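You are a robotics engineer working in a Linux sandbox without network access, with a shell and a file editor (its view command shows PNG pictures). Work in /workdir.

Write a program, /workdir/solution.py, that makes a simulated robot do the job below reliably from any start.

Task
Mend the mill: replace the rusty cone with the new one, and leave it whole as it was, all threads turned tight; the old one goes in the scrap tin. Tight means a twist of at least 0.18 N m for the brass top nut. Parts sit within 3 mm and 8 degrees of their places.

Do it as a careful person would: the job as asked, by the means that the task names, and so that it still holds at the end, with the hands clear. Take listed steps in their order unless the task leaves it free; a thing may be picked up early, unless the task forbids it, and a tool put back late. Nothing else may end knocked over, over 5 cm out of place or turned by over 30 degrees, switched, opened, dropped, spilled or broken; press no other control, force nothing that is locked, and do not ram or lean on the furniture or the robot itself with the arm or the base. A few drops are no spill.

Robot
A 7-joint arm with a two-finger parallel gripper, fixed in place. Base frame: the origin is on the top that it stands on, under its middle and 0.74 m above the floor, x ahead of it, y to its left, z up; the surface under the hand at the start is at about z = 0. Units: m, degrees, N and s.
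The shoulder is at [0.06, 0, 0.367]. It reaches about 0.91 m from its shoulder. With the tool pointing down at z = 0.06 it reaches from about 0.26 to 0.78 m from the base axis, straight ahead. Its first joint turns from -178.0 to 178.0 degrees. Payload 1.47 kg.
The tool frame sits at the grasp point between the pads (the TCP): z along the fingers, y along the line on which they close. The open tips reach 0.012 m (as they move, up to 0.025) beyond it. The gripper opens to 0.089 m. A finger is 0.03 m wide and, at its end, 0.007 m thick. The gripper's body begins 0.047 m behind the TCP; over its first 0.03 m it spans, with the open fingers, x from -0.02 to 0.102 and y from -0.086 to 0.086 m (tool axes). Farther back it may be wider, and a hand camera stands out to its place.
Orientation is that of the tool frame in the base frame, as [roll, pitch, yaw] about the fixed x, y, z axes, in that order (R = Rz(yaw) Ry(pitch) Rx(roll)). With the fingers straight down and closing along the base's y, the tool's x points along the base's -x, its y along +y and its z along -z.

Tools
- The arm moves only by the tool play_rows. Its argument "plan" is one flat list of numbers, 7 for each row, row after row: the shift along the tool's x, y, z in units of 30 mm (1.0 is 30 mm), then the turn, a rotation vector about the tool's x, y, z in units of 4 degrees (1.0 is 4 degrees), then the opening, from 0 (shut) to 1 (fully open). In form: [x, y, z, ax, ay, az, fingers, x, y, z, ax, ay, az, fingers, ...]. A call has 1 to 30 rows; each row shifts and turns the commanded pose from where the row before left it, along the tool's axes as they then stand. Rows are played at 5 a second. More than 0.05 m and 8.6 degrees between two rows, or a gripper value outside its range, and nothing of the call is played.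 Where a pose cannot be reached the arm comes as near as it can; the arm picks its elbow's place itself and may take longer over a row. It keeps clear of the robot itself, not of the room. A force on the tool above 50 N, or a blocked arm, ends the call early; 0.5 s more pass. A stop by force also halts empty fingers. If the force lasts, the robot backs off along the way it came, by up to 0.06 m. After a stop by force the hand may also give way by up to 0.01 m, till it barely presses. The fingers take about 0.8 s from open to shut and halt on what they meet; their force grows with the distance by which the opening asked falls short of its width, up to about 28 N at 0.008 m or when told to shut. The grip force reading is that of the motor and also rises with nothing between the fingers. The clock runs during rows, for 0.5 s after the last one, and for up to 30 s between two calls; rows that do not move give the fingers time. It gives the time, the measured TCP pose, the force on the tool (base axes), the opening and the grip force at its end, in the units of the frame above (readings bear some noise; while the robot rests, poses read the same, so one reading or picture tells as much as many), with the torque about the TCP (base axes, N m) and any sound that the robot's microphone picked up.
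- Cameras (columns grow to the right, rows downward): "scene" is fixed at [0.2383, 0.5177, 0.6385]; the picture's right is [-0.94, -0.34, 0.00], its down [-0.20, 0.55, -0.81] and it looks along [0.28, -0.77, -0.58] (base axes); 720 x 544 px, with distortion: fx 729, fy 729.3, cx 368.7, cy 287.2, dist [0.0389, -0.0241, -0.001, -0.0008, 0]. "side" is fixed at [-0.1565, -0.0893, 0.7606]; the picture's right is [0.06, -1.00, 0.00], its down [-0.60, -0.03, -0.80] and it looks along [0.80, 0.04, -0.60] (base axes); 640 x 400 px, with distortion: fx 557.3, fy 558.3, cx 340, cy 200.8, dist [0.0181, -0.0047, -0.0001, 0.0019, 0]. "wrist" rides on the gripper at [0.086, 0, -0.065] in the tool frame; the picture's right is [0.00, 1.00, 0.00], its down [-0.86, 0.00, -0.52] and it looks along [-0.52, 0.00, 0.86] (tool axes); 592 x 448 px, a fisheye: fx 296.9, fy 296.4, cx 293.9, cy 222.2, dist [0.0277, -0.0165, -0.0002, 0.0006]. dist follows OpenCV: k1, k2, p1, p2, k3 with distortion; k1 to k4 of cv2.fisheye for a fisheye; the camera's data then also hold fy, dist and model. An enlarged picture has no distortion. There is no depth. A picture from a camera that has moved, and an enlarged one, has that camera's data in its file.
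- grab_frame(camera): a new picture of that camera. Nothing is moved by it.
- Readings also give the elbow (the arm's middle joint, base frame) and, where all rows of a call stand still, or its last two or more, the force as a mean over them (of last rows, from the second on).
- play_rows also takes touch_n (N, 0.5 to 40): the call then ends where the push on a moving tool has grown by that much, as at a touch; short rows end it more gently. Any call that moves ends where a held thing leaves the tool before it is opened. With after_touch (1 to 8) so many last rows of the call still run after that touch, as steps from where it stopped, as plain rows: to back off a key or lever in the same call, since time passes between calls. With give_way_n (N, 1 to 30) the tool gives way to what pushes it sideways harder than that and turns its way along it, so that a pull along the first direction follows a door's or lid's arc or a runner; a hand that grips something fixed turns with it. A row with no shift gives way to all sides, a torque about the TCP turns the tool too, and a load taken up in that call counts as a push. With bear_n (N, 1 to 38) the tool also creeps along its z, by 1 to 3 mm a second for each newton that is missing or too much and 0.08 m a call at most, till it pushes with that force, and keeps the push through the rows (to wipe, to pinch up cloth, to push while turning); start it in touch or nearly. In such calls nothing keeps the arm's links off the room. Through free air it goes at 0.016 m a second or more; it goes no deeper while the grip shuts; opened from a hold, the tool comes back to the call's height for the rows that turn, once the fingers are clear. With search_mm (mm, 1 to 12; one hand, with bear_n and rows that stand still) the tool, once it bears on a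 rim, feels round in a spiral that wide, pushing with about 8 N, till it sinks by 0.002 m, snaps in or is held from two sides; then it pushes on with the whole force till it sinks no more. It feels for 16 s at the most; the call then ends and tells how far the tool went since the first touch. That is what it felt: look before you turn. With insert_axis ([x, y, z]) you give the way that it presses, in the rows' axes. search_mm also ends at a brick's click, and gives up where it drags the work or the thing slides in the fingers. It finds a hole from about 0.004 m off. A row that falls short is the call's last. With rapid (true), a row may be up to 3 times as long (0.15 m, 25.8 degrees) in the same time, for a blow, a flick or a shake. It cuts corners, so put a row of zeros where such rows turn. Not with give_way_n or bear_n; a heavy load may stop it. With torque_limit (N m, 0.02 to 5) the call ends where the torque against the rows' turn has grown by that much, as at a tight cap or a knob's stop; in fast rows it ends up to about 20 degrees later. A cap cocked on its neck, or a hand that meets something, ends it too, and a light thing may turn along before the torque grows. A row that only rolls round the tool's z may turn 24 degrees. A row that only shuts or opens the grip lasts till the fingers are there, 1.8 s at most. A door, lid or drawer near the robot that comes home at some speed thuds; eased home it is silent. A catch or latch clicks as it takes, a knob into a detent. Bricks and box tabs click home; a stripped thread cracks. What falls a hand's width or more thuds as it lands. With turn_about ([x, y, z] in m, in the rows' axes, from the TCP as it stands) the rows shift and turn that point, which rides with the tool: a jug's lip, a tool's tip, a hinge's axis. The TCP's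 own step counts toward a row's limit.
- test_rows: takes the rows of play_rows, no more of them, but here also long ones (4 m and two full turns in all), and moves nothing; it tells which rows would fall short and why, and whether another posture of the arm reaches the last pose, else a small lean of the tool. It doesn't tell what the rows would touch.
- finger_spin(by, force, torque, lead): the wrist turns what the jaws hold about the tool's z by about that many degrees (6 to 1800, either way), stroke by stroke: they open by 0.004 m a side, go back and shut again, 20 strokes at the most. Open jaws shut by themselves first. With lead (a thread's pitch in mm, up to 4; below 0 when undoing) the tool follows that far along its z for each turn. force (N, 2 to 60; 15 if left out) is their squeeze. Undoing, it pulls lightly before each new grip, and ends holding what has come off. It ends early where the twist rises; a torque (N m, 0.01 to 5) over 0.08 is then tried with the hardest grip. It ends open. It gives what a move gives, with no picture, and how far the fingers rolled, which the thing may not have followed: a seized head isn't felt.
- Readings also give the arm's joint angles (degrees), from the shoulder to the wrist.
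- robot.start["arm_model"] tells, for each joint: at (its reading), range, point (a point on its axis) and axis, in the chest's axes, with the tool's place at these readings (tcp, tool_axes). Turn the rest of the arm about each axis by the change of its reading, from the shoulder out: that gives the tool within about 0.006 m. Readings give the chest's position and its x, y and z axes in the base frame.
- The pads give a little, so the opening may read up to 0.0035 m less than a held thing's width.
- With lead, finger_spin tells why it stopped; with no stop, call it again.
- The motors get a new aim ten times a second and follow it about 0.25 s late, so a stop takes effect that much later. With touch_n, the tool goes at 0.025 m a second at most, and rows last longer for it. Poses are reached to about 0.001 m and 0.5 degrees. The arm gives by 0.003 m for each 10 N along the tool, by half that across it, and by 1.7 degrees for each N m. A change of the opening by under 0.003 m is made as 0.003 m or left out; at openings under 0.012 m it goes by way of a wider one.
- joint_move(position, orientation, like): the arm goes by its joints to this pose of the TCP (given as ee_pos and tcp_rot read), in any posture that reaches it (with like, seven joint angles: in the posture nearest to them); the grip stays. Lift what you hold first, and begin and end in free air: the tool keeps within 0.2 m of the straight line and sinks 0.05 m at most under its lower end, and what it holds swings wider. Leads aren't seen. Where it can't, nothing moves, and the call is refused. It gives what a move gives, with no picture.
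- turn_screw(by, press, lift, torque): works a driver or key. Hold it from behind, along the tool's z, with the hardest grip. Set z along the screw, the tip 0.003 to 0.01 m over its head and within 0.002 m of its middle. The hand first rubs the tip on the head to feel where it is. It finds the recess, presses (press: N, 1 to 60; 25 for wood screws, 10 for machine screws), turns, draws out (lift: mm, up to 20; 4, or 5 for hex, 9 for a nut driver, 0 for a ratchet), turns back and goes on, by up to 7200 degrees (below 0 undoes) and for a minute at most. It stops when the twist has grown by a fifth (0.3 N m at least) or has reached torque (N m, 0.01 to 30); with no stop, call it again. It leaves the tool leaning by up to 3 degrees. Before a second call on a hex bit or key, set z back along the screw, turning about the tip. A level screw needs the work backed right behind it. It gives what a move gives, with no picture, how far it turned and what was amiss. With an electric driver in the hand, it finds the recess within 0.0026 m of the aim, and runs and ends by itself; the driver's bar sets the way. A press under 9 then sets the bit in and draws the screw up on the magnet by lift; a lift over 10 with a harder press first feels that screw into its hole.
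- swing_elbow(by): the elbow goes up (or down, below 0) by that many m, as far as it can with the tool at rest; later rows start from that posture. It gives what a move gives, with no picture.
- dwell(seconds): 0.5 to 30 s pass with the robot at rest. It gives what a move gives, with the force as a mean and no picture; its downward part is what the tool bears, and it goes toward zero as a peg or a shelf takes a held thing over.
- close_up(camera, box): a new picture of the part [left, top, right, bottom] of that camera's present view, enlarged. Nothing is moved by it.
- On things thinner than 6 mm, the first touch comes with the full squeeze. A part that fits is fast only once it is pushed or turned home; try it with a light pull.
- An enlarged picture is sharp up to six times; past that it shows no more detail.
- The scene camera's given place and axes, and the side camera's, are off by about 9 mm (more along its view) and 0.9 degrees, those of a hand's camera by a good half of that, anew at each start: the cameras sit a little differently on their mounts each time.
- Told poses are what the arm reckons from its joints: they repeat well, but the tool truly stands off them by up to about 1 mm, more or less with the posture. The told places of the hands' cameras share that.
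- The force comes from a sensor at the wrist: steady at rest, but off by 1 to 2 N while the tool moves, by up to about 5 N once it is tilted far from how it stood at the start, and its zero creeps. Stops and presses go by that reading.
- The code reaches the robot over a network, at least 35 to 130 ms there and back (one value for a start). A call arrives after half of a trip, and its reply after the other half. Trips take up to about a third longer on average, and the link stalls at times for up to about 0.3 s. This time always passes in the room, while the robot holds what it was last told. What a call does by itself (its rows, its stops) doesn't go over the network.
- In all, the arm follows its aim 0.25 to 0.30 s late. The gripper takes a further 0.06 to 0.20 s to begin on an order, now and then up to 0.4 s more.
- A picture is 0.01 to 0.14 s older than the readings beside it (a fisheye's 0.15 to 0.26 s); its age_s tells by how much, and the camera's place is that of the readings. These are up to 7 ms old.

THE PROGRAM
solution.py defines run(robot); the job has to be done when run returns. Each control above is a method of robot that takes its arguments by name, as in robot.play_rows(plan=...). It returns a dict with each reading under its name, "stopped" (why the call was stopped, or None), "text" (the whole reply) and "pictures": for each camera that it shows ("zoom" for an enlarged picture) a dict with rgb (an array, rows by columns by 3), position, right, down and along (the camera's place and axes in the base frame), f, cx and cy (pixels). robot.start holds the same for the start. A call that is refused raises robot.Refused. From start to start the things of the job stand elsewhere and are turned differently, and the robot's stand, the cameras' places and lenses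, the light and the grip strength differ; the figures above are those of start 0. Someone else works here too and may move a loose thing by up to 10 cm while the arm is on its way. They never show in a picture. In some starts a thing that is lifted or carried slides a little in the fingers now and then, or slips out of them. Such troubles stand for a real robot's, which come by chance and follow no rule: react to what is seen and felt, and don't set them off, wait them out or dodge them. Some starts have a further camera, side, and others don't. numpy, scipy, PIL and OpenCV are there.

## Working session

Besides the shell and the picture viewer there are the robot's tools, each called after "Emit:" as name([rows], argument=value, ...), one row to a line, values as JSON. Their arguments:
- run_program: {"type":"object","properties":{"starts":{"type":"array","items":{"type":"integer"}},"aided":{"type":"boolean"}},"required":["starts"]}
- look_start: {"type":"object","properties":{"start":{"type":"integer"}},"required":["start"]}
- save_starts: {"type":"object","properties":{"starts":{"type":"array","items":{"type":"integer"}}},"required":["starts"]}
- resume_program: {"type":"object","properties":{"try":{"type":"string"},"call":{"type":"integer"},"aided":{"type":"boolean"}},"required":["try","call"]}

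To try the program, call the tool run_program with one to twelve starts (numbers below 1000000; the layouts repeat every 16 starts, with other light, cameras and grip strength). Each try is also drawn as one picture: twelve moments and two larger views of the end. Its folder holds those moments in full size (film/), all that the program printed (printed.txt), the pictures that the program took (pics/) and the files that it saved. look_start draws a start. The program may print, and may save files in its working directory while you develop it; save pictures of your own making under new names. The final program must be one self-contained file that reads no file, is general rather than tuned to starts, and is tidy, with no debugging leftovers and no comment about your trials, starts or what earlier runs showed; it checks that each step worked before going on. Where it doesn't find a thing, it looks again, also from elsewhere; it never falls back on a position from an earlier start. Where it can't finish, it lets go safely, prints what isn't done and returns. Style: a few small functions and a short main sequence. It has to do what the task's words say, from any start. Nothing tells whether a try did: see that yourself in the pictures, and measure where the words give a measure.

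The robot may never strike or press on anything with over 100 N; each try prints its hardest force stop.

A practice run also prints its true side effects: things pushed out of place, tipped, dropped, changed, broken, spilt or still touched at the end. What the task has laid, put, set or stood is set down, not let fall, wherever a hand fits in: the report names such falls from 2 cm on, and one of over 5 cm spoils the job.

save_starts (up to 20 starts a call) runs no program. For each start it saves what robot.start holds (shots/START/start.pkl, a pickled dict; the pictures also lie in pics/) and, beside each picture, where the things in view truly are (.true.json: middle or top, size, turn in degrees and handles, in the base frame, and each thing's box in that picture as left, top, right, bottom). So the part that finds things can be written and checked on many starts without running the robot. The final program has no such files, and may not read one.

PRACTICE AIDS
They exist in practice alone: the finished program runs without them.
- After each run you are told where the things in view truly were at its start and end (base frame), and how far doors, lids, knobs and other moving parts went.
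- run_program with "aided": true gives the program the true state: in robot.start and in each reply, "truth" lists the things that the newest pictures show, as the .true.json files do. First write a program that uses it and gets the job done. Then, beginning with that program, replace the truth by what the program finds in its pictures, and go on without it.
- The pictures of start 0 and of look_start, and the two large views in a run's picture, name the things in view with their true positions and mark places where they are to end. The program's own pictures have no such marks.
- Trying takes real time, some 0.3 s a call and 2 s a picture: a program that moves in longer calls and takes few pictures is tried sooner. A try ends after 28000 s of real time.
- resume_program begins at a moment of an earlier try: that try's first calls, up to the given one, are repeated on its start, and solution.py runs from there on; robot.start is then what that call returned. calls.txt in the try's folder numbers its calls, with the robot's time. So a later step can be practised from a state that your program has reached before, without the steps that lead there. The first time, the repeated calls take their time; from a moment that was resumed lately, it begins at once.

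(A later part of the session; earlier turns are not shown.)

```bash
cd /workdir && ls && cat build.py && wc -l src/*.py && cat src/h_job.py
```

```text
aided_main.py
base.py
build.py
pics
runs
shots
solution.py
src
start0
tmp
import glob,sys
s=''.join(open(f).read() for f in sorted(glob.glob('/workdir/src/[a-z]_*.py')))
for f in sys.argv[1:]: s+=open(f).read()
open('/workdir/solution.py','w').write(s); compile(s,'s','exec'); print(len(s.splitlines()),'lines')
   71 src/a_head.py
   57 src/b_shape.py
   14 src/c_models.py
  148 src/d_vision.py
  152 src/e_arm.py
  336 src/f_find.py
  230 src/g_grasp.py
  231 src/h_job.py
 1239 total
# ---------------------------------------------------------------- the job

PITCH = 1.25  # of the nut's thread, in mm
TIGHT = 0.27  # N m
ATTEMPTS = 20


def straighten(arm):
    """Bring the arm into a plain posture with the elbow up, high over the table."""
    way, high = heading(arm.pose.p), max(arm.pose.p[2], 0.38)
    arm.play([pulled_in(Pose(at(arm.aim.p, high), arm.aim.R))])
    arm.call("joint_move", position=at(turn(Z, way) @ X * 0.5, high).tolist(),
             orientation=[180, 0, wrap(way + 240)], like=[way, -10, 0, 120, 0, 70, 120])


def get_ready(bench):
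    """Find the things, learn the camera and map the table."""
    if not bench.frames or abs(np.take(bench.arm.reply["joint angles"], [1, 2, 4])).max() > 80:
        straighten(bench.arm)
    while bench.missing():
        survey(bench, bench.missing()[0])
        if not bench.headings:
            calibrate(bench)
    if bench.room is None:
        map_table(bench)


def find_on_shaft(bench, part):
    part.pose = see_on_shaft(bench, part, view_shaft(bench))
    if not part.pose:
        if part is bench.stack[-1]:
            bench.stack.pop()
        raise Trouble(f"the {part.name} is not seen on the shaft")


def unscrew(bench):
    arm, nut = bench.arm, bench.nut
    point, hand, rise = reach_for(bench, nut).point, arm.aim, 0
    for _ in range(8):
        arm.call("finger_spin", by=-900, force=30, lead=-PITCH)
        rise = min(rise - arm.reply["fingers rolled"] / 360 * PITCH * MM, SHAFT_TIP - 0.002 - nut.pose.p[2])
        if arm.gripping:
            arm.opening = 0
            nut.pose = Pose(nut.pose.p + (arm.pose.p[2] - hand.p[2]) * Z, nut.pose.R)
            return take_hold(bench, nut, point)
        arm.move(Pose(at(arm.pose.p, hand.p[2] + rise), down(yaw_of(arm.pose))))
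    raise Trouble("the top nut does not come off")


def take(bench, part):
    """Have the part in the hand, from the shaft or from where it is."""
    if part in bench.stack:
        find_on_shaft(bench, part)
    elif part.fell and not on_mill(part):
        for other in bench.loose():
            if other is not bench.mill and 0 < apart(other.middle, part.middle) < 0.12:
                see_from_above(bench, other)
    unscrew(bench) if part in bench.stack and part is bench.nut else pick_up(bench, part)


def put_aside(bench, part):
    take(bench, part)
    set_down(bench, free_places(bench))


def strip(bench, count):
    """Take parts off the shaft till so many are left."""
    while len(bench.stack) > count:
        put_aside(bench, bench.stack[-1])


def gather(bench):
    """Take up the parts that have fallen on the mill or astray into the tin; what is in the way on the shaft comes off first."""
    for part in bench.nut, bench.crank, bench.new, bench.old:
        while part in bench.loose() and on_mill(part) and bench.stack and not plan_grasp(bench, part):
            strip(bench, len(bench.stack) - 1)
            survey(bench, part)
        if part in bench.loose() and (on_mill(part) or in_tin(bench, part) and part is not bench.old):
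            put_aside(bench, part)


def scrap(bench, part):
    """Put the part in the tin."""
    take(bench, part)
    see_from_above(bench, bench.tin)
    set_down(bench, [at(bench.tin.pose.p, TIN_FLOOR)], erect=False)
    check_tin(bench)


def in_tin(bench, part):
    return part in bench.loose() and within(bench.tin, part.middle, 0.042)


def check_tin(bench):
    see_from_above(bench, bench.tin)
    see_from_above(bench, bench.old)
    if not in_tin(bench, bench.old):
        raise Trouble("the rusty cone is not in the tin")


def over_shaft(bench, part, height):
    """The tool's pose that holds the part upright over the shaft, a crank turned as it was."""
    goal = Pose(at(bench.mill.pose.p, height), seat_of(bench, part).R)
    if part is not bench.crank:
        goal = Pose(goal.p, turn(Z, heading(goal.p) + 150 - yaw_of(chain(goal, inverse(bench.in_hand)))) @ goal.R)
    return chain(goal, inverse(bench.in_hand))


def fetch(bench, part):
    """Have the part in the hand so that it can go on the shaft; one that lies is stood up first."""
    for _ in range(6):
        take(bench, part)
        hand = over_shaft(bench, part, SHAFT_TIP)
        if tilt(part.pose) < 15 and tilt(hand) > (165 if part is bench.new else 178) and not bench.pinch[0] and twist(hand.p, yaw_of(hand)) < 140:
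            return
        set_down(bench, free_places(bench))
    raise Trouble(f"the {part.name} could not be stood up")


def lower_on_shaft(bench, part, height):
    """Lower the held part over the shaft till it rests; gives whether it got below the height."""
    arm = bench.arm
    see_mill(bench, yaw_of(over_shaft(bench, part, SHAFT_TIP)))
    arm.travel(over_shaft(bench, part, SHAFT_TIP + 0.025))
    if not see_held(bench):
        return False
    arm.move(over_shaft(bench, part, SHAFT_TIP + 0.005), within=MM)
    for _ in range(3):
        arm.shift((height - 0.008 - chain(arm.pose, bench.in_hand).p[2]) * Z, touch_n=6)
        if chain(arm.pose, bench.in_hand).p[2] < height:
            return True
        if "held from two sides" in arm.play([], rest=5, bear_n=8, search_mm=3) and part is bench.nut:
            return True
        see_held(bench)
    return False


def put_on(bench, part):
    """Put the part on the shaft, anew if it fell there, and see that it sits. The nut stays between the fingers."""
    if part in bench.stack and (part is bench.nut or not part.fell):
        return
    fetch(bench, part)
    if not lower_on_shaft(bench, part, SHAFT_TIP - MM if part is bench.nut else part.seat + 4 * MM):
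        raise Trouble(f"the {part.name} did not go on the shaft")
    bench.stack.append(part)
    if part is not bench.nut:
        let_go(bench, bench.arm.reply["grip_width"] + SLACK)
        check_seat(bench, part)


def tighten(bench):
    arm, nut = bench.arm, bench.nut
    if bench.held is not nut:
        find_on_shaft(bench, nut)
        reach_for(bench, nut)
    for _ in range(4):
        if stopped := arm.call("finger_spin", by=900, force=30, lead=PITCH, torque=TIGHT):
            break
    let_go(bench, 0.026 + SLACK)
    check_seat(bench, nut)
    if "torque asked for" not in stopped:
        raise Trouble("the top nut did not get tight")


def check_seat(bench, part):
    """A part that isn't down on its seat, or not turned as it was, is taken off again."""
    find_on_shaft(bench, part)
    off = chain(inverse(seat_of(bench, part)), part.pose)
    if off.p[2] > part.play * MM or part is bench.crank and abs(heading(off.R[:, 0])) > 7:
        strip(bench, bench.stack.index(part))
        raise Trouble(f"the {part.name} did not sit in its place")


def mend(bench):
    get_ready(bench)
    gather(bench)
    if bench.old in bench.stack:
        strip(bench, 1)
    if not in_tin(bench, bench.old) or bench.old.fell and plan_grasp(bench, bench.old):
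        scrap(bench, bench.old)
    for count, part in enumerate((bench.new, bench.crank, bench.nut)):
        if part not in bench.stack:
            strip(bench, count)
        put_on(bench, part)
    tighten(bench)
    check_seat(bench, bench.crank)
    check_tin(bench)


def back_off(bench):
    """After a trouble: go up, and put down a part that is still in the fingers. One that is caught is left where it is."""
    arm = bench.arm
    arm.call("dwell", seconds=2)
    if bench.held and not arm.gripping:
        bench.held.pose, bench.held.fell, bench.held = None, True, None
    elif arm.gripping and not bench.held:
        arm.grip(arm.reply["grip_width"] + SLACK)
    up = pulled_in(Pose(at(arm.aim.p + 0.3 * MM * arm.pushed, max(arm.aim.p[2], TRAVEL)), arm.aim.R))
    if bench.held and arm.pushed[2] < 0 or arm.play([up], touch_n=10):
        return lay_down(bench)
    if bench.held:
        set_down(bench, free_places(bench))
    arm.grip(WIDEST)


def lay_down(bench):
    """The last resort for a held part: lower it right here till it touches, and let go."""
    if bench.held:
        bench.held.pose = None
        bench.arm.play([Pose(at(bench.arm.aim.p, 0.01), bench.arm.aim.R)], touch_n=3)
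        let_go(bench, bench.arm.reply["grip_width"] + SLACK)
        back_off(bench)


def works(step, bench):
    try:
        step(bench)
    except (Trouble, bench.arm.robot.Refused) as trouble:
        print("Trouble:", trouble)
        return False
    return True


def run(robot):
    bench = Bench(robot)
    for _ in range(ATTEMPTS):
        if works(mend, bench):
            return
        any(works(step, bench) for step in (back_off, back_off, lay_down))
    print("Not done: the mill is not confirmed whole and tight. On its shaft:", [part.name for part in bench.stack],
          "The rusty cone is", "in" if in_tin(bench, bench.old) else "not in", "the tin.")
```

```bash
cd /workdir && cat src/g_grasp.py
```

```text
# ---------------------------------------------------------------- picking up and setting down

SLACK = 0.016  # how much wider than a part the fingers open
Grasp = namedtuple("Grasp", "hand point width opening")
OUTLINE = np.array([(105, 0, -47), (0, 60, -40), (0, -60, -40), (-62, 0, -80), (0, 0, -150), (0, 0, -280)]) * MM


def hand_boxes(opening):
    """Fingers, links, body and camera, each as (x from, x to, |y| from, |y| to, z up to) in the tool's axes."""
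    h = opening / 2 / MM
    return MM * np.array([(-15, 15, h, h + 8, 24.5), (-15, 15, h, h + 16, 4), (-15, 15, h, h + 28, -10), (-15, 15, h, h + 42, -40),
                          (-38, 38, 0, 53, -47), (-62, 0, 0, 25, -80), (0, 105, 0, 18, -47)])


def hand_depth(R, opening):
    """How far the hand reaches below the tool's point."""
    boxes = hand_boxes(opening)
    return -(R[2, 0] * boxes[:, :2] - abs(R[2, 1]) * boxes[:, 3:4] + R[2, 2] * boxes[:, 4:]).min()


def clearance(points, hand, opening):
    """How near the hand comes to the points on its way in along the fingers."""
    x, y, z = placed(points, inverse(hand)).T[:, :, None]
    x0, x1, y0, y1, z1 = hand_boxes(opening).T
    gaps = np.maximum([np.maximum(x0 - x, x - x1), np.maximum(y0 - abs(y), abs(y) - y1), z - z1], 0)
    return np.sqrt((gaps ** 2).sum(0).min(initial=1))


def between_fingers(points, hand, opening):
    x, y, z = placed(points, inverse(hand)).T
    return ((abs(x) < 0.017) & (abs(y) < opening / 2) & (z < 0.0255)).any()


def obstacles(bench, part, p):
    """Points on the other things near p."""
    poses = [(thing, thing.pose) for thing in bench.loose()] + [(thing, seat_of(bench, thing)) for thing in bench.stack]
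    points = np.vstack([placed(thing.shape.points, pose) for thing, pose in poses if thing is not part])
    return points[apart(points, p) < 0.3]


def seat_of(bench, part):
    mill, crank = bench.headings
    turned = wrap(4 * (heading(bench.mill.pose.R[:, 0]) - mill)) / 4
    return Pose(at(bench.mill.pose.p, part.seat), turn(Z, crank + turned))


def ease(bench, hand, opening, points):
    """How well the hand fits at this pose, in mm of clearance or the like; None where it doesn't."""
    back, outline = Pose(hand.p - at(0.05 * hand.R[:, 2], 0), hand.R), placed(OUTLINE, hand)
    if not (in_reach(hand) and in_reach(back)) or twist(hand.p, yaw_of(hand)) > 135 or (gap := clearance(points, hand, opening)) < MM:
        return None
    if any(abs(placed(OUTLINE, bump) - outline).max() < 0.02 for bump in bench.bumps):
        return None
    crowding = np.maximum(0.04 - on_map(bench.room, outline), 0) @ (outline[:, 2] < 0.14)
    overhang = max(0.08 - on_map(bench.inland, outline[-1]), 0)
    return (min(gap, 0.02) - crowding / 4 - overhang) / MM


def chancy(bench, hand, opening):
    """Whether the fingers would come down off the bare table, or where they have met something before."""
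    corners = placed(np.array([*product((-0.015, 0.015), np.array([-1, 1]) * (opening / 2 + 0.008), (0.024, -0.03))]), hand)
    cluttered = (on_map(bench.room, corners) < 0) & (corners[:, 2] < 0.08)
    return cluttered.any() or any(np.linalg.norm(bump.p - hand.p) < 0.025 for bump in bench.bumps)


def lean_in(in_hand):
    """By how much a held part's axis leans toward the camera."""
    return np.degrees(np.arctan2(in_hand.R[0, 2], -in_hand.R[2, 2]))


def on_mill(part):
    return part.middle[2] > 0.07


def grasps(bench, part, grip, opening, plain):
    """Yield (cost, tool pose) for the grip: plain ones from straight above, or else leaning and offset ones too."""
    pose, (point, _, endwise) = part.pose, grip
    floor = TIN_FLOOR * within(bench.tin, part.middle, 0.045) + 1.5 * MM
    yaws = heading(pose.R[:, 0 if tilt(pose) < 15 else 2]) + np.arange(0, 360, 180 if plain and part is bench.crank else 15)
    rolls = (0, -18, 18) if abs(pose.R[2, 2]) < 0.2 and not endwise else (0,)
    ways = list(product(range(-35, 36, 7), rolls, range(-10, 11, 5), range(12, 23, 2)))
    for yaw in yaws:
        askew = abs(endwise - (down(yaw)[:, 1] @ pose.R[:, 2]) ** 2)
        for lean, roll, side, depth in () if askew > 0.1 else [(0, 0, 0, 12 if part.shape is CONE else 20)] if plain else ways:
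            hand = about(np.array([side, 0, depth]) * MM, down(yaw, lean) @ turn(X, roll), placed(np.multiply(point, MM), pose))
            if hand.p[2] - hand_depth(hand.R, opening) > floor:
                left = lean_in(chain(inverse(hand), pose))
                cost = abs(lean) / 5 if part is bench.old or endwise else max(left, -3 * left) / 2
                cost += depth + abs(side) + abs(roll) + 200 * askew + twist(hand.p, yaw) / 40
                yield cost - 15 * (part is bench.crank and hand.R[:, 0] @ pose.R[:, 0] > 0.9), hand


def plan_grasp(bench, part):
    """The best way to take the part, as nearly along its axis as can be; None if there is none."""
    points, own = obstacles(bench, part, part.pose.p), placed(part.shape.points, part.pose)
    loose = part not in bench.stack
    tiers = [(part.grips[0], SLACK, True)] if tilt(part.pose) < 15 else []
    tiers += product(part.grips, (SLACK, SLACK / 2), [False]) if loose else []
    for wary, (grip, slack, plain) in product((True, False), tiers):
        best, choice, width = -np.inf, None, grip[1] * MM
        for cost, hand in sorted(grasps(bench, part, grip, width + slack, plain), key=lambda option: option[0]):
            if 20 - cost < best or wary and chancy(bench, hand, width + slack) or clearance(own, hand, width + 3 * MM) == 0:
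                continue
            worth = ease(bench, hand, width + slack, points)
            if worth is not None and worth - cost > best and not (loose and between_fingers(points, hand, width + slack)):
                best, choice = worth - cost, Grasp(hand, np.multiply(grip[0], MM), width, width + slack)
        if choice:
            return choice
    return None


def reach_for(bench, part):
    """Bring the open fingers round the part; gives the grasp. One that fails is noted, so that the next is another."""
    def stand_off():
        nonlocal grasp
        if not (grasp := plan_grasp(bench, part)):
            raise Trouble(f"the fingers cannot get at the {part.name}")
        arm.opening = grasp.opening
        return Pose(grasp.hand.p - 0.05 * grasp.hand.R[:, 2], grasp.hand.R)

    arm, grasp = bench.arm, None
    try:
        if not on_mill(part):
            locate(bench, part, lambda: Pose(at(part.middle, TRAVEL), down(yaw_of(stand_off()))))
            if grasp.hand.R[2, 0] > -0.3:  # a lowered camera sees the table too flatly to measure
                locate(bench, part, stand_off)
        arm.go(start := stand_off())
        if arm.move(grasp.hand, touch_n=6) and np.linalg.norm(arm.pose.p - grasp.hand.p) > 3 * MM:
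            arm.move(start)
            raise Trouble(f"the fingers met something on their way to the {part.name}")
    except Trouble:
        bench.bumps += [grasp.hand] if grasp and part not in bench.stack else []
        part.pose = None
        raise
    return grasp


def take_hold(bench, part, point):
    """Note how the gripped part sits in the hand, and lift it clear."""
    arm = bench.arm
    in_hand = chain(inverse(arm.pose), part.pose)
    bench.held, bench.pinch, bench.in_hand = part, point, Pose(in_hand.p - placed(point, in_hand)[1] * Y, in_hand.R)
    part.fell = False
    lift = SHAFT_TIP + 0.005 - part.pose.p[2] if part in bench.stack else 0.03
    if part in bench.stack:
        bench.stack.remove(part)
    if arm.shift(-lift * arm.aim.R[:, 2], touch_n=12):
        raise Trouble(f"the {part.name} does not come free")


def pick_up(bench, part):
    arm, grasp = bench.arm, reach_for(bench, part)
    arm.grip(0)
    if not arm.gripping or abs(arm.reply["grip_width"] - grasp.width) > 0.008:
        let_go(bench, grasp.opening)
        part.pose = None
        raise Trouble(f"the fingers did not get the {part.name}")
    take_hold(bench, part, grasp.point)


def see_held(bench):
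    """Measure how far the held part has slid down or turned between the pads; gives whether that was clear."""
    arm, part = bench.arm, bench.held
    if not arm.gripping:
        raise Trouble(f"the {part.name} is no longer in the fingers")
    hand = arm.pose
    guess = chain(hand, bench.in_hand)
    view, pinch = arm.look(placed(part.shape.middle, guess), part.shape.radius + 0.012), placed(bench.pinch, guess)
    slides, yaws = range(-2, 23 if part.shape is CONE else 13), (-4, 0, 4) if part is bench.crank else (0,)
    guesses = [about(bench.pinch, turn(hand.R[:, 1], swing) @ guess.R @ turn(Z, yaw), pinch - slide * MM * Z)
               for slide, swing, yaw in product(slides, range(-part.swing, part.swing + 1, 4), yaws)]
    pose = max(guesses, key=lambda pose: likeness(part.shape, pose, [view]))
    pose = fit(part.shape, pose, [view], [0, 0, 0.003, 0, part.swing / 120, 0.1], pivot=Pose(bench.pinch, hand.R))
    if clear := likeness(part.shape, pose, [view]) > (0.4 if part is bench.nut else 0.3):
        bench.in_hand = chain(inverse(hand), pose)
    return clear


def free_places(bench):
    """The best few places to put a part: on bare table, away from its edge, near the mill and in easy reach."""
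    places = MAP[::4, ::4].reshape(-1, 3)
    room = np.minimum(on_map(bench.room, places), 0.1)
    for thing in bench.loose():
        room = np.minimum(room, apart(places, thing.middle) - min(thing.shape.radius, 0.09))
    worth = room + 0.15 * np.minimum(on_map(bench.inland, places), 0.2) - 0.1 * apart(places, bench.mill.pose.p)
    worth -= np.maximum(abs(apart(places, 0 * Z) - 0.51) - 0.13, 0)
    return places[np.argsort(-worth)[:40:3]]


def plan_set_down(bench, places, erect):
    """The tool's pose for setting the held part on the handiest of the places, upright if asked for."""
    arm, part, options = bench.arm, bench.held, []
    opening = arm.reply["grip_width"] + SLACK
    lean = np.clip(-lean_in(bench.in_hand), -60, 20) * (erect and abs(bench.in_hand.R[1, 2]) < 0.5)
    for (rank, place), by in product(enumerate(places), (70, 90, 110, 250, 270, 290)):
        R = down(heading(place) + by, lean)
        body = placed(part.shape.points, chain(Pose(0 * Z, R), bench.in_hand))
        hand = Pose(place - at(body.mean(0), min(body[:, 2].min(), -hand_depth(R, opening))), R)
        worth = ease(bench, Pose(hand.p + 2 * MM * Z, R), opening, obstacles(bench, part, place))
        if worth is not None:
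            options.append((worth - rank / 2 - abs(wrap(yaw_of(hand) - yaw_of(arm.aim))) / 60, hand))
    if not options:
        raise Trouble(f"there is no room to put down the {part.name}")
    return max(options, key=lambda option: option[0])[1]


def set_down(bench, places, erect=True):
    """Lower the held part till it touches, let go, and see where it is."""
    arm, part = bench.arm, bench.held
    arm.travel(Pose(at(places[0], TRAVEL), down(yaw_of(plan_set_down(bench, places, erect)))))
    clear = see_held(bench)
    hand, drop = plan_set_down(bench, places, erect), 0.03 if clear else 0.08
    bench.bumps.append(hand)  # stays noted unless the way down is free
    arm.travel(Pose(hand.p + drop * Z, hand.R))
    bench.bumps.pop()
    if not arm.shift(-(drop + 0.015) * Z, touch_n=3):
        raise Trouble(f"the {part.name} did not come down on anything")
    pose = chain(arm.pose, bench.in_hand)
    upright = Pose(at(pose.p, places[0][2]), turn(Z, heading(pose.R[:, 0])))
    part.pose = upright if clear and max(tilt(pose), tilt(part.pose)) < 15 else None
    let_go(bench, arm.reply["grip_width"] + SLACK)
    locate(bench, part, lambda: Pose(at(part.middle, TRAVEL), down(yaw_of(hand))))


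def let_go(bench, opening):
    bench.held = None
    bench.arm.grip(opening)
    bench.arm.shift(-0.05 * bench.arm.aim.R[:, 2])
```

```bash
cd /workdir && cat src/a_head.py src/b_shape.py src/c_models.py src/e_arm.py
```

```text
"""Mend the mill: take off nut, crank and rusty cone, fit the new cone, and put it together again."""
from collections import namedtuple
from dataclasses import dataclass
from itertools import islice, product

import cv2
import numpy as np
from scipy import ndimage
from scipy.spatial.transform import Rotation

MM = 0.001
X, Y, Z = np.eye(3)
Pose = namedtuple("Pose", "p R")


class Trouble(Exception):
    """A step did not work out."""


def turn(axis, degrees):
    return Rotation.from_rotvec(np.radians(degrees) * np.asarray(axis)).as_matrix()


def chain(a, b):
    return Pose(a.p + a.R @ b.p, a.R @ b.R)


def inverse(pose):
    return Pose(-pose.p @ pose.R, pose.R.T)


def placed(points, pose):
    return pose.p + points @ pose.R.T


def about(point, R, place=0 * Z):
    """The pose with axes R that has the shape's point at the place."""
    return Pose(place - R @ point, R)


def unit(v):
    return v / (np.linalg.norm(v, axis=-1, keepdims=True) + 1e-12)


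def heading(v):
    return np.degrees(np.arctan2(v[1], v[0]))


def wrap(degrees):
    return (degrees + 180) % 360 - 180


def tilt(pose):
    return np.degrees(np.arccos(np.clip(pose.R[2, 2], -1, 1)))


def at(p, z):
    return np.array([p[0], p[1], z])


def apart(a, b):
    """The level distance between points."""
    return np.linalg.norm((a - b)[..., :2], axis=-1)


def fan(count):
    """Level unit vectors, evenly all round."""
    angle = np.arange(count) * 2 * np.pi / count
    return np.c_[np.cos(angle), np.sin(angle), 0 * angle]


# ---------------------------------------------------------------- shapes of the things

class Shape:
    """Turned solids (x of the axis, [(r, z), ...]) and boxes (low, high), all in mm."""

    def __init__(self, turned=(), boxes=(), step=1.0):
        self.boxes = np.reshape(boxes, (-1, 2, 3)) * MM
        self.sections, creases, skin = [], [], [np.zeros((0, 6))]
        for x, profile in turned:
            profile = np.array(profile, float)
            section = cv2.fillPoly(np.zeros((900, 300), np.uint8), [np.int32(profile * 5)], 1)
            self.sections.append((x * MM, cv2.erode(section, np.ones((3, 3), np.uint8))))
            sides, rings = np.diff(profile, axis=0), []
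            for (r, z), a, b in zip(profile[1:], unit(sides), unit(sides[1:])):
                if a @ b < 0.77:
                    out = fan(int(2 * np.pi * r / step))
                    creases.append(np.c_[x * X + r * out + z * Z, np.cross(Z, out)])
                else:
                    rings += [((r, z), unit(way)) for way in np.linspace(a, b, 6)[1:-1]]
            for start, side in zip(profile, sides):
                count = int(np.linalg.norm(side) / step) + 1
                rings += [(start + (k + 0.5) * side / count, unit(side)) for k in range(count)]
            skin += [np.c_[x * X + r * fan(90) + z * Z, dz * fan(90) - dr * Z] for (r, z), (dr, dz) in rings]
        for low, high in self.boxes / MM:
            for axis, way in enumerate(np.eye(3)):
                along = np.arange(step / 2, (high - low)[axis], step)[:, None]
                for corner in np.ndindex(2, 2):
                    start = np.where(np.insert(corner, axis, 0), high, low)
                    creases.append(np.c_[start + along * way, along * 0 + way])
        self.creases, self.skin = (np.vstack(a) * [MM, MM, MM, 1, 1, 1] for a in (creases, skin))
        lids = [np.mgrid[low[0]:high[0]:0.006, low[1]:high[1]:0.006, high[2]:1].reshape(3, -1).T for low, high in self.boxes]
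        self.points = np.vstack([self.creases[::2, :3], self.skin[::7, :3], *lids])
        self.middle = (self.points.min(0) + self.points.max(0)) / 2
        self.radius = np.linalg.norm(self.points - self.middle, axis=1).max()

    def holds(self, p):
        """Which of the points (in the shape's own axes) lie inside it."""
        inside = np.zeros(p.shape[:-1], bool)
        for x, section in self.sections:
            r, z = np.hypot(p[..., 0] - x, p[..., 1]) * 5000, p[..., 2] * 5000
            inside |= (z > 0) & (section[np.clip(z, 0, 899).astype(int), np.minimum(r, 299).astype(int)] > 0)
        for low, high in self.boxes:
            inside |= np.all((p > low + 0.2 * MM) & (p < high - 0.2 * MM), -1)
        return inside

    def edges(self, pose, eye, most=1500):
        """Points on the edges that show from the eye, and the normals across them."""
        eye = (eye - pose.p) @ pose.R
        rim = self.skin[abs(np.sum(unit(eye - self.skin[:, :3]) * self.skin[:, 3:], 1)) < 0.035]
        p = np.vstack([self.creases[:, :3], rim[:, :3]])
        ray = unit(eye - p)
        normal = np.vstack([unit(np.cross(ray[:len(self.creases)], self.creases[:, 3:])), rim[:, 3:]])
        p, ray, normal = (a[np.random.default_rng(0).permutation(len(p))[:most]] for a in (p, ray, normal))
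        seen = ~self.holds(p[:, None] + ray[:, None] * np.linspace(1, 10, 32)[:, None] ** 2 * MM).any(1)
        return placed(p[seen], pose), normal[seen] @ pose.R.T


NUT_SECTION = [(0, 13), (4, 13), (4, 0.9), (4.9, 0), (13, 0), (13, 11.7), (11.8, 12.6), (10, 17), (4, 20.9), (0, 21.2)]
HOPPER = [(0, 80), (20, 80), (46, 108), (46, 110), (42, 110), (18, 86), (0, 86)]
CASE = [((-60, -60, 0), (60, 60, 8)), ((-48, -48, 8), (48, 48, 75)), ((-52.7, -52.7, 75), (52.7, 52.7, 80))]
NUT = Shape([(0, NUT_SECTION)])
CONE = Shape([(0, [(4.5, 26), (4.5, 0), (15.3, 0), (11, 19.5), (9, 21.5), (9, 52), (5.5, 52), (4.5, 51), (4.5, 26)])])
CRANK = Shape([(0, [(4.5, 6), (4.5, 0), (12, 0), (12, 13), (5.5, 13), (4.5, 12), (4.5, 6)]),
               (66, [(0, 7), (7, 7), (11.8, 19), (11.6, 27.5), (7, 34), (0, 34)])],
              [((10, -7, 1), (74, 7, 7))])
MILL = Shape([(0, HOPPER), (0, [(0, 86), (4, 86), (4, 160), (3, 161), (0, 161)])], CASE, step=2)
CAPPED_MILL = Shape([(0, HOPPER), (0, np.add(NUT_SECTION, (0, 151)))], CASE, step=2)
TIN = Shape(boxes=[((-42, -49.7, 21.5), (42, -46.7, 22)), ((-42, 46.7, 21.5), (42, 49.7, 22)),
                   ((-49.7, -42, 21.5), (-46.7, 42, 22)), ((46.7, -42, 21.5), (49.7, 42, 22))], step=2)  # its rim


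# ---------------------------------------------------------------- the arm

TRAVEL = 0.25  # the tool's height at which a held part passes over everything
WIDEST = 0.089
SHOULDER = np.array([0.06, 0, 0.367])


def down(yaw, lean=0.0):
    """Tool axes with the fingers down and the camera looking along yaw; a lean below 0 raises the camera."""
    return turn(Z, yaw) @ turn(Y, -lean) @ np.diag([-1.0, 1, -1])


def overhead(p, by, height=TRAVEL):
    """The tool over the point, with the camera looking so many degrees to the left of outward."""
    return Pose(at(p, height), down(heading(p) + by))


def yaw_of(hand):
    return heading(hand.R[:, 1]) - 90


def twist(p, yaw):
    """About how far the last joint stands from the middle of its range, with the tool so placed."""
    return abs(wrap(yaw - heading(p) - 180))


def in_reach(hand):
    x, y, z = (hand.p - SHOULDER) @ hand.R
    return np.hypot(np.hypot(x, y) - 0.076, z - 0.247) < 0.643


def pulled_in(hand):
    """The pose, brought toward the robot till the arm reaches it."""
    while not in_reach(hand):
        hand = Pose(hand.p + 0.002 * unit(at(SHOULDER - hand.p, 0)), hand.R)
    return hand


class Arm:
    def __init__(self, robot):
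        self.robot, self.reply, self.mount = robot, robot.start, np.zeros(6)
        self.aim, self.opening = self.pose, WIDEST
        self.lens = self.look()

    @property
    def pose(self):
        angles = Rotation.from_euler("xyz", self.reply["tcp_rot"], degrees=True)
        return Pose(np.array(self.reply["ee_pos"]), angles.as_matrix())

    @property
    def gripping(self):
        return self.reply["grasp_force"] > 5 and self.reply["grip_width"] > 0.002

    @property
    def pushed(self):
        """The force on the tool, if it is more than the sensor's drift."""
        force = np.array(self.reply["contact_force"])
        return force * (np.linalg.norm(force) > 10)

    def call(self, control, **args):
        """Run a control of the robot; gives why it stopped, if it did."""
        self.reply = getattr(self.robot, control)(**args)
        stopped = self.reply["stopped"] or ""
        if stopped or control in ("finger_spin", "joint_move") or "bear_n" in args:
            self.aim = self.pose
        if "left the tool" in stopped:
            raise Trouble("the part slipped out of the fingers")
        return stopped

    def play(self, poses, rest=1, **args):
        """Play rows straight through the poses; gives why they ended early, if such an end was asked for."""
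        rows, fingers = [], self.opening / WIDEST
        for goal in poses:
            shift, swing = chain(inverse(self.aim), goal)
            swing = Rotation.from_matrix(swing).as_rotvec(degrees=True)
            count = int(max(np.linalg.norm(shift) / 0.035, np.linalg.norm(swing) / 8)) + 1
            rows += [[*shift @ turn(swing, k / count) / count / 0.03, *swing / count / 4, fingers] for k in range(count)]
            self.aim = goal
        rows += [[0] * 6 + [fingers]] * rest
        for first in range(0, len(rows), 30):
            if stopped := self.call("play_rows", plan=np.ravel(rows[first:first + 30]).tolist(), **args):
                if not args:
                    raise Trouble(f"the arm was stopped: {stopped}")
                return stopped
        return ""

    def move(self, *poses, within=2 * MM, **args):
        """Play the poses, check the landing and make up for a small miss."""
        for _ in range(3):
            if self.play(poses, **args):
                return True
            probes = np.array([0.04 * X, 0.04 * Z])
            miss = np.linalg.norm(placed(probes, poses[-1]) - placed(probes, self.pose), axis=1).max()
            if miss < within:
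                break
            self.aim, poses = self.pose, poses[-1:]
            if miss > 0.015 or self.pushed.any():
                break
        if miss > 0.005 or self.pushed.any() and not args:
            raise Trouble("the arm did not get where it was sent")
        return False

    def shift(self, by, **args):
        return self.move(Pose(self.aim.p + by, self.aim.R), **args)

    def grip(self, opening):
        self.opening = opening
        self.play([], rest=2)

    def travel(self, goal):
        """Up, round the base and down to the pose, turning the way that the last joint has room for."""
        start, yaw = self.aim, yaw_of(self.aim)
        up, over = (at(p, max(p[2], TRAVEL)) for p in (start.p, goal.p))
        sweep = wrap(heading(over) - heading(up))
        wound = 180 - self.reply["joint angles"][6]
        by = sweep + (yaw_of(goal) - heading(over)) % 360 - wound - wrap(yaw - heading(up) - wound)
        across = [Pose(turn(Z, sweep * share) @ (up + (over @ turn(Z, sweep) - up) * share), down(yaw + by * share))
                  for share in np.linspace(0, 1, 4)]
        self.move(*map(pulled_in, [Pose(up, start.R), *across, Pose(over, goal.R)]))
        if goal.p[2] < TRAVEL:
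            self.creep(goal)

    def creep(self, goal):
        """Slowly to the pose, ready to stop at a touch."""
        if self.move(pulled_in(goal), touch_n=8):
            raise Trouble("the hand met something on its way")

    def go(self, goal):
        """Straight to a pose that is close by, else over the top."""
        near = apart(goal.p, self.aim.p) < 0.02 and np.trace(goal.R.T @ self.aim.R) > 2.8
        self.creep(goal) if near else self.travel(goal)

    def look(self, point=None, radius=None):
        """A new picture of the hand's camera, enlarged round the point if a radius is given."""
        if radius is None:
            return View(self.robot.grab_frame(camera="wrist")["pictures"]["wrist"], self.pose, self.mount)
        point = placed(point, chain(self.lens.hand, inverse(self.pose)))
        size = np.array(self.lens.tone.shape[1::-1])
        half = np.clip(radius * self.lens.picture["f"] / np.linalg.norm(point - self.lens.eye), 49, 200)
        centre = np.clip(self.lens.pixels(point), half, size - half)
        reply = self.robot.close_up(camera="wrist", box=[int(v) for v in (*centre - half, *centre + half)])
        return View(reply["pictures"]["zoom"], self.pose, self.mount)

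    def look_round(self, p, sides, point=None, radius=None):
        """Pictures with the tool at p and the camera on several sides."""
        views = []
        for by in sides:
            self.go(overhead(p, by, p[2]))
            views.append(self.look(point, radius))
        return views
```

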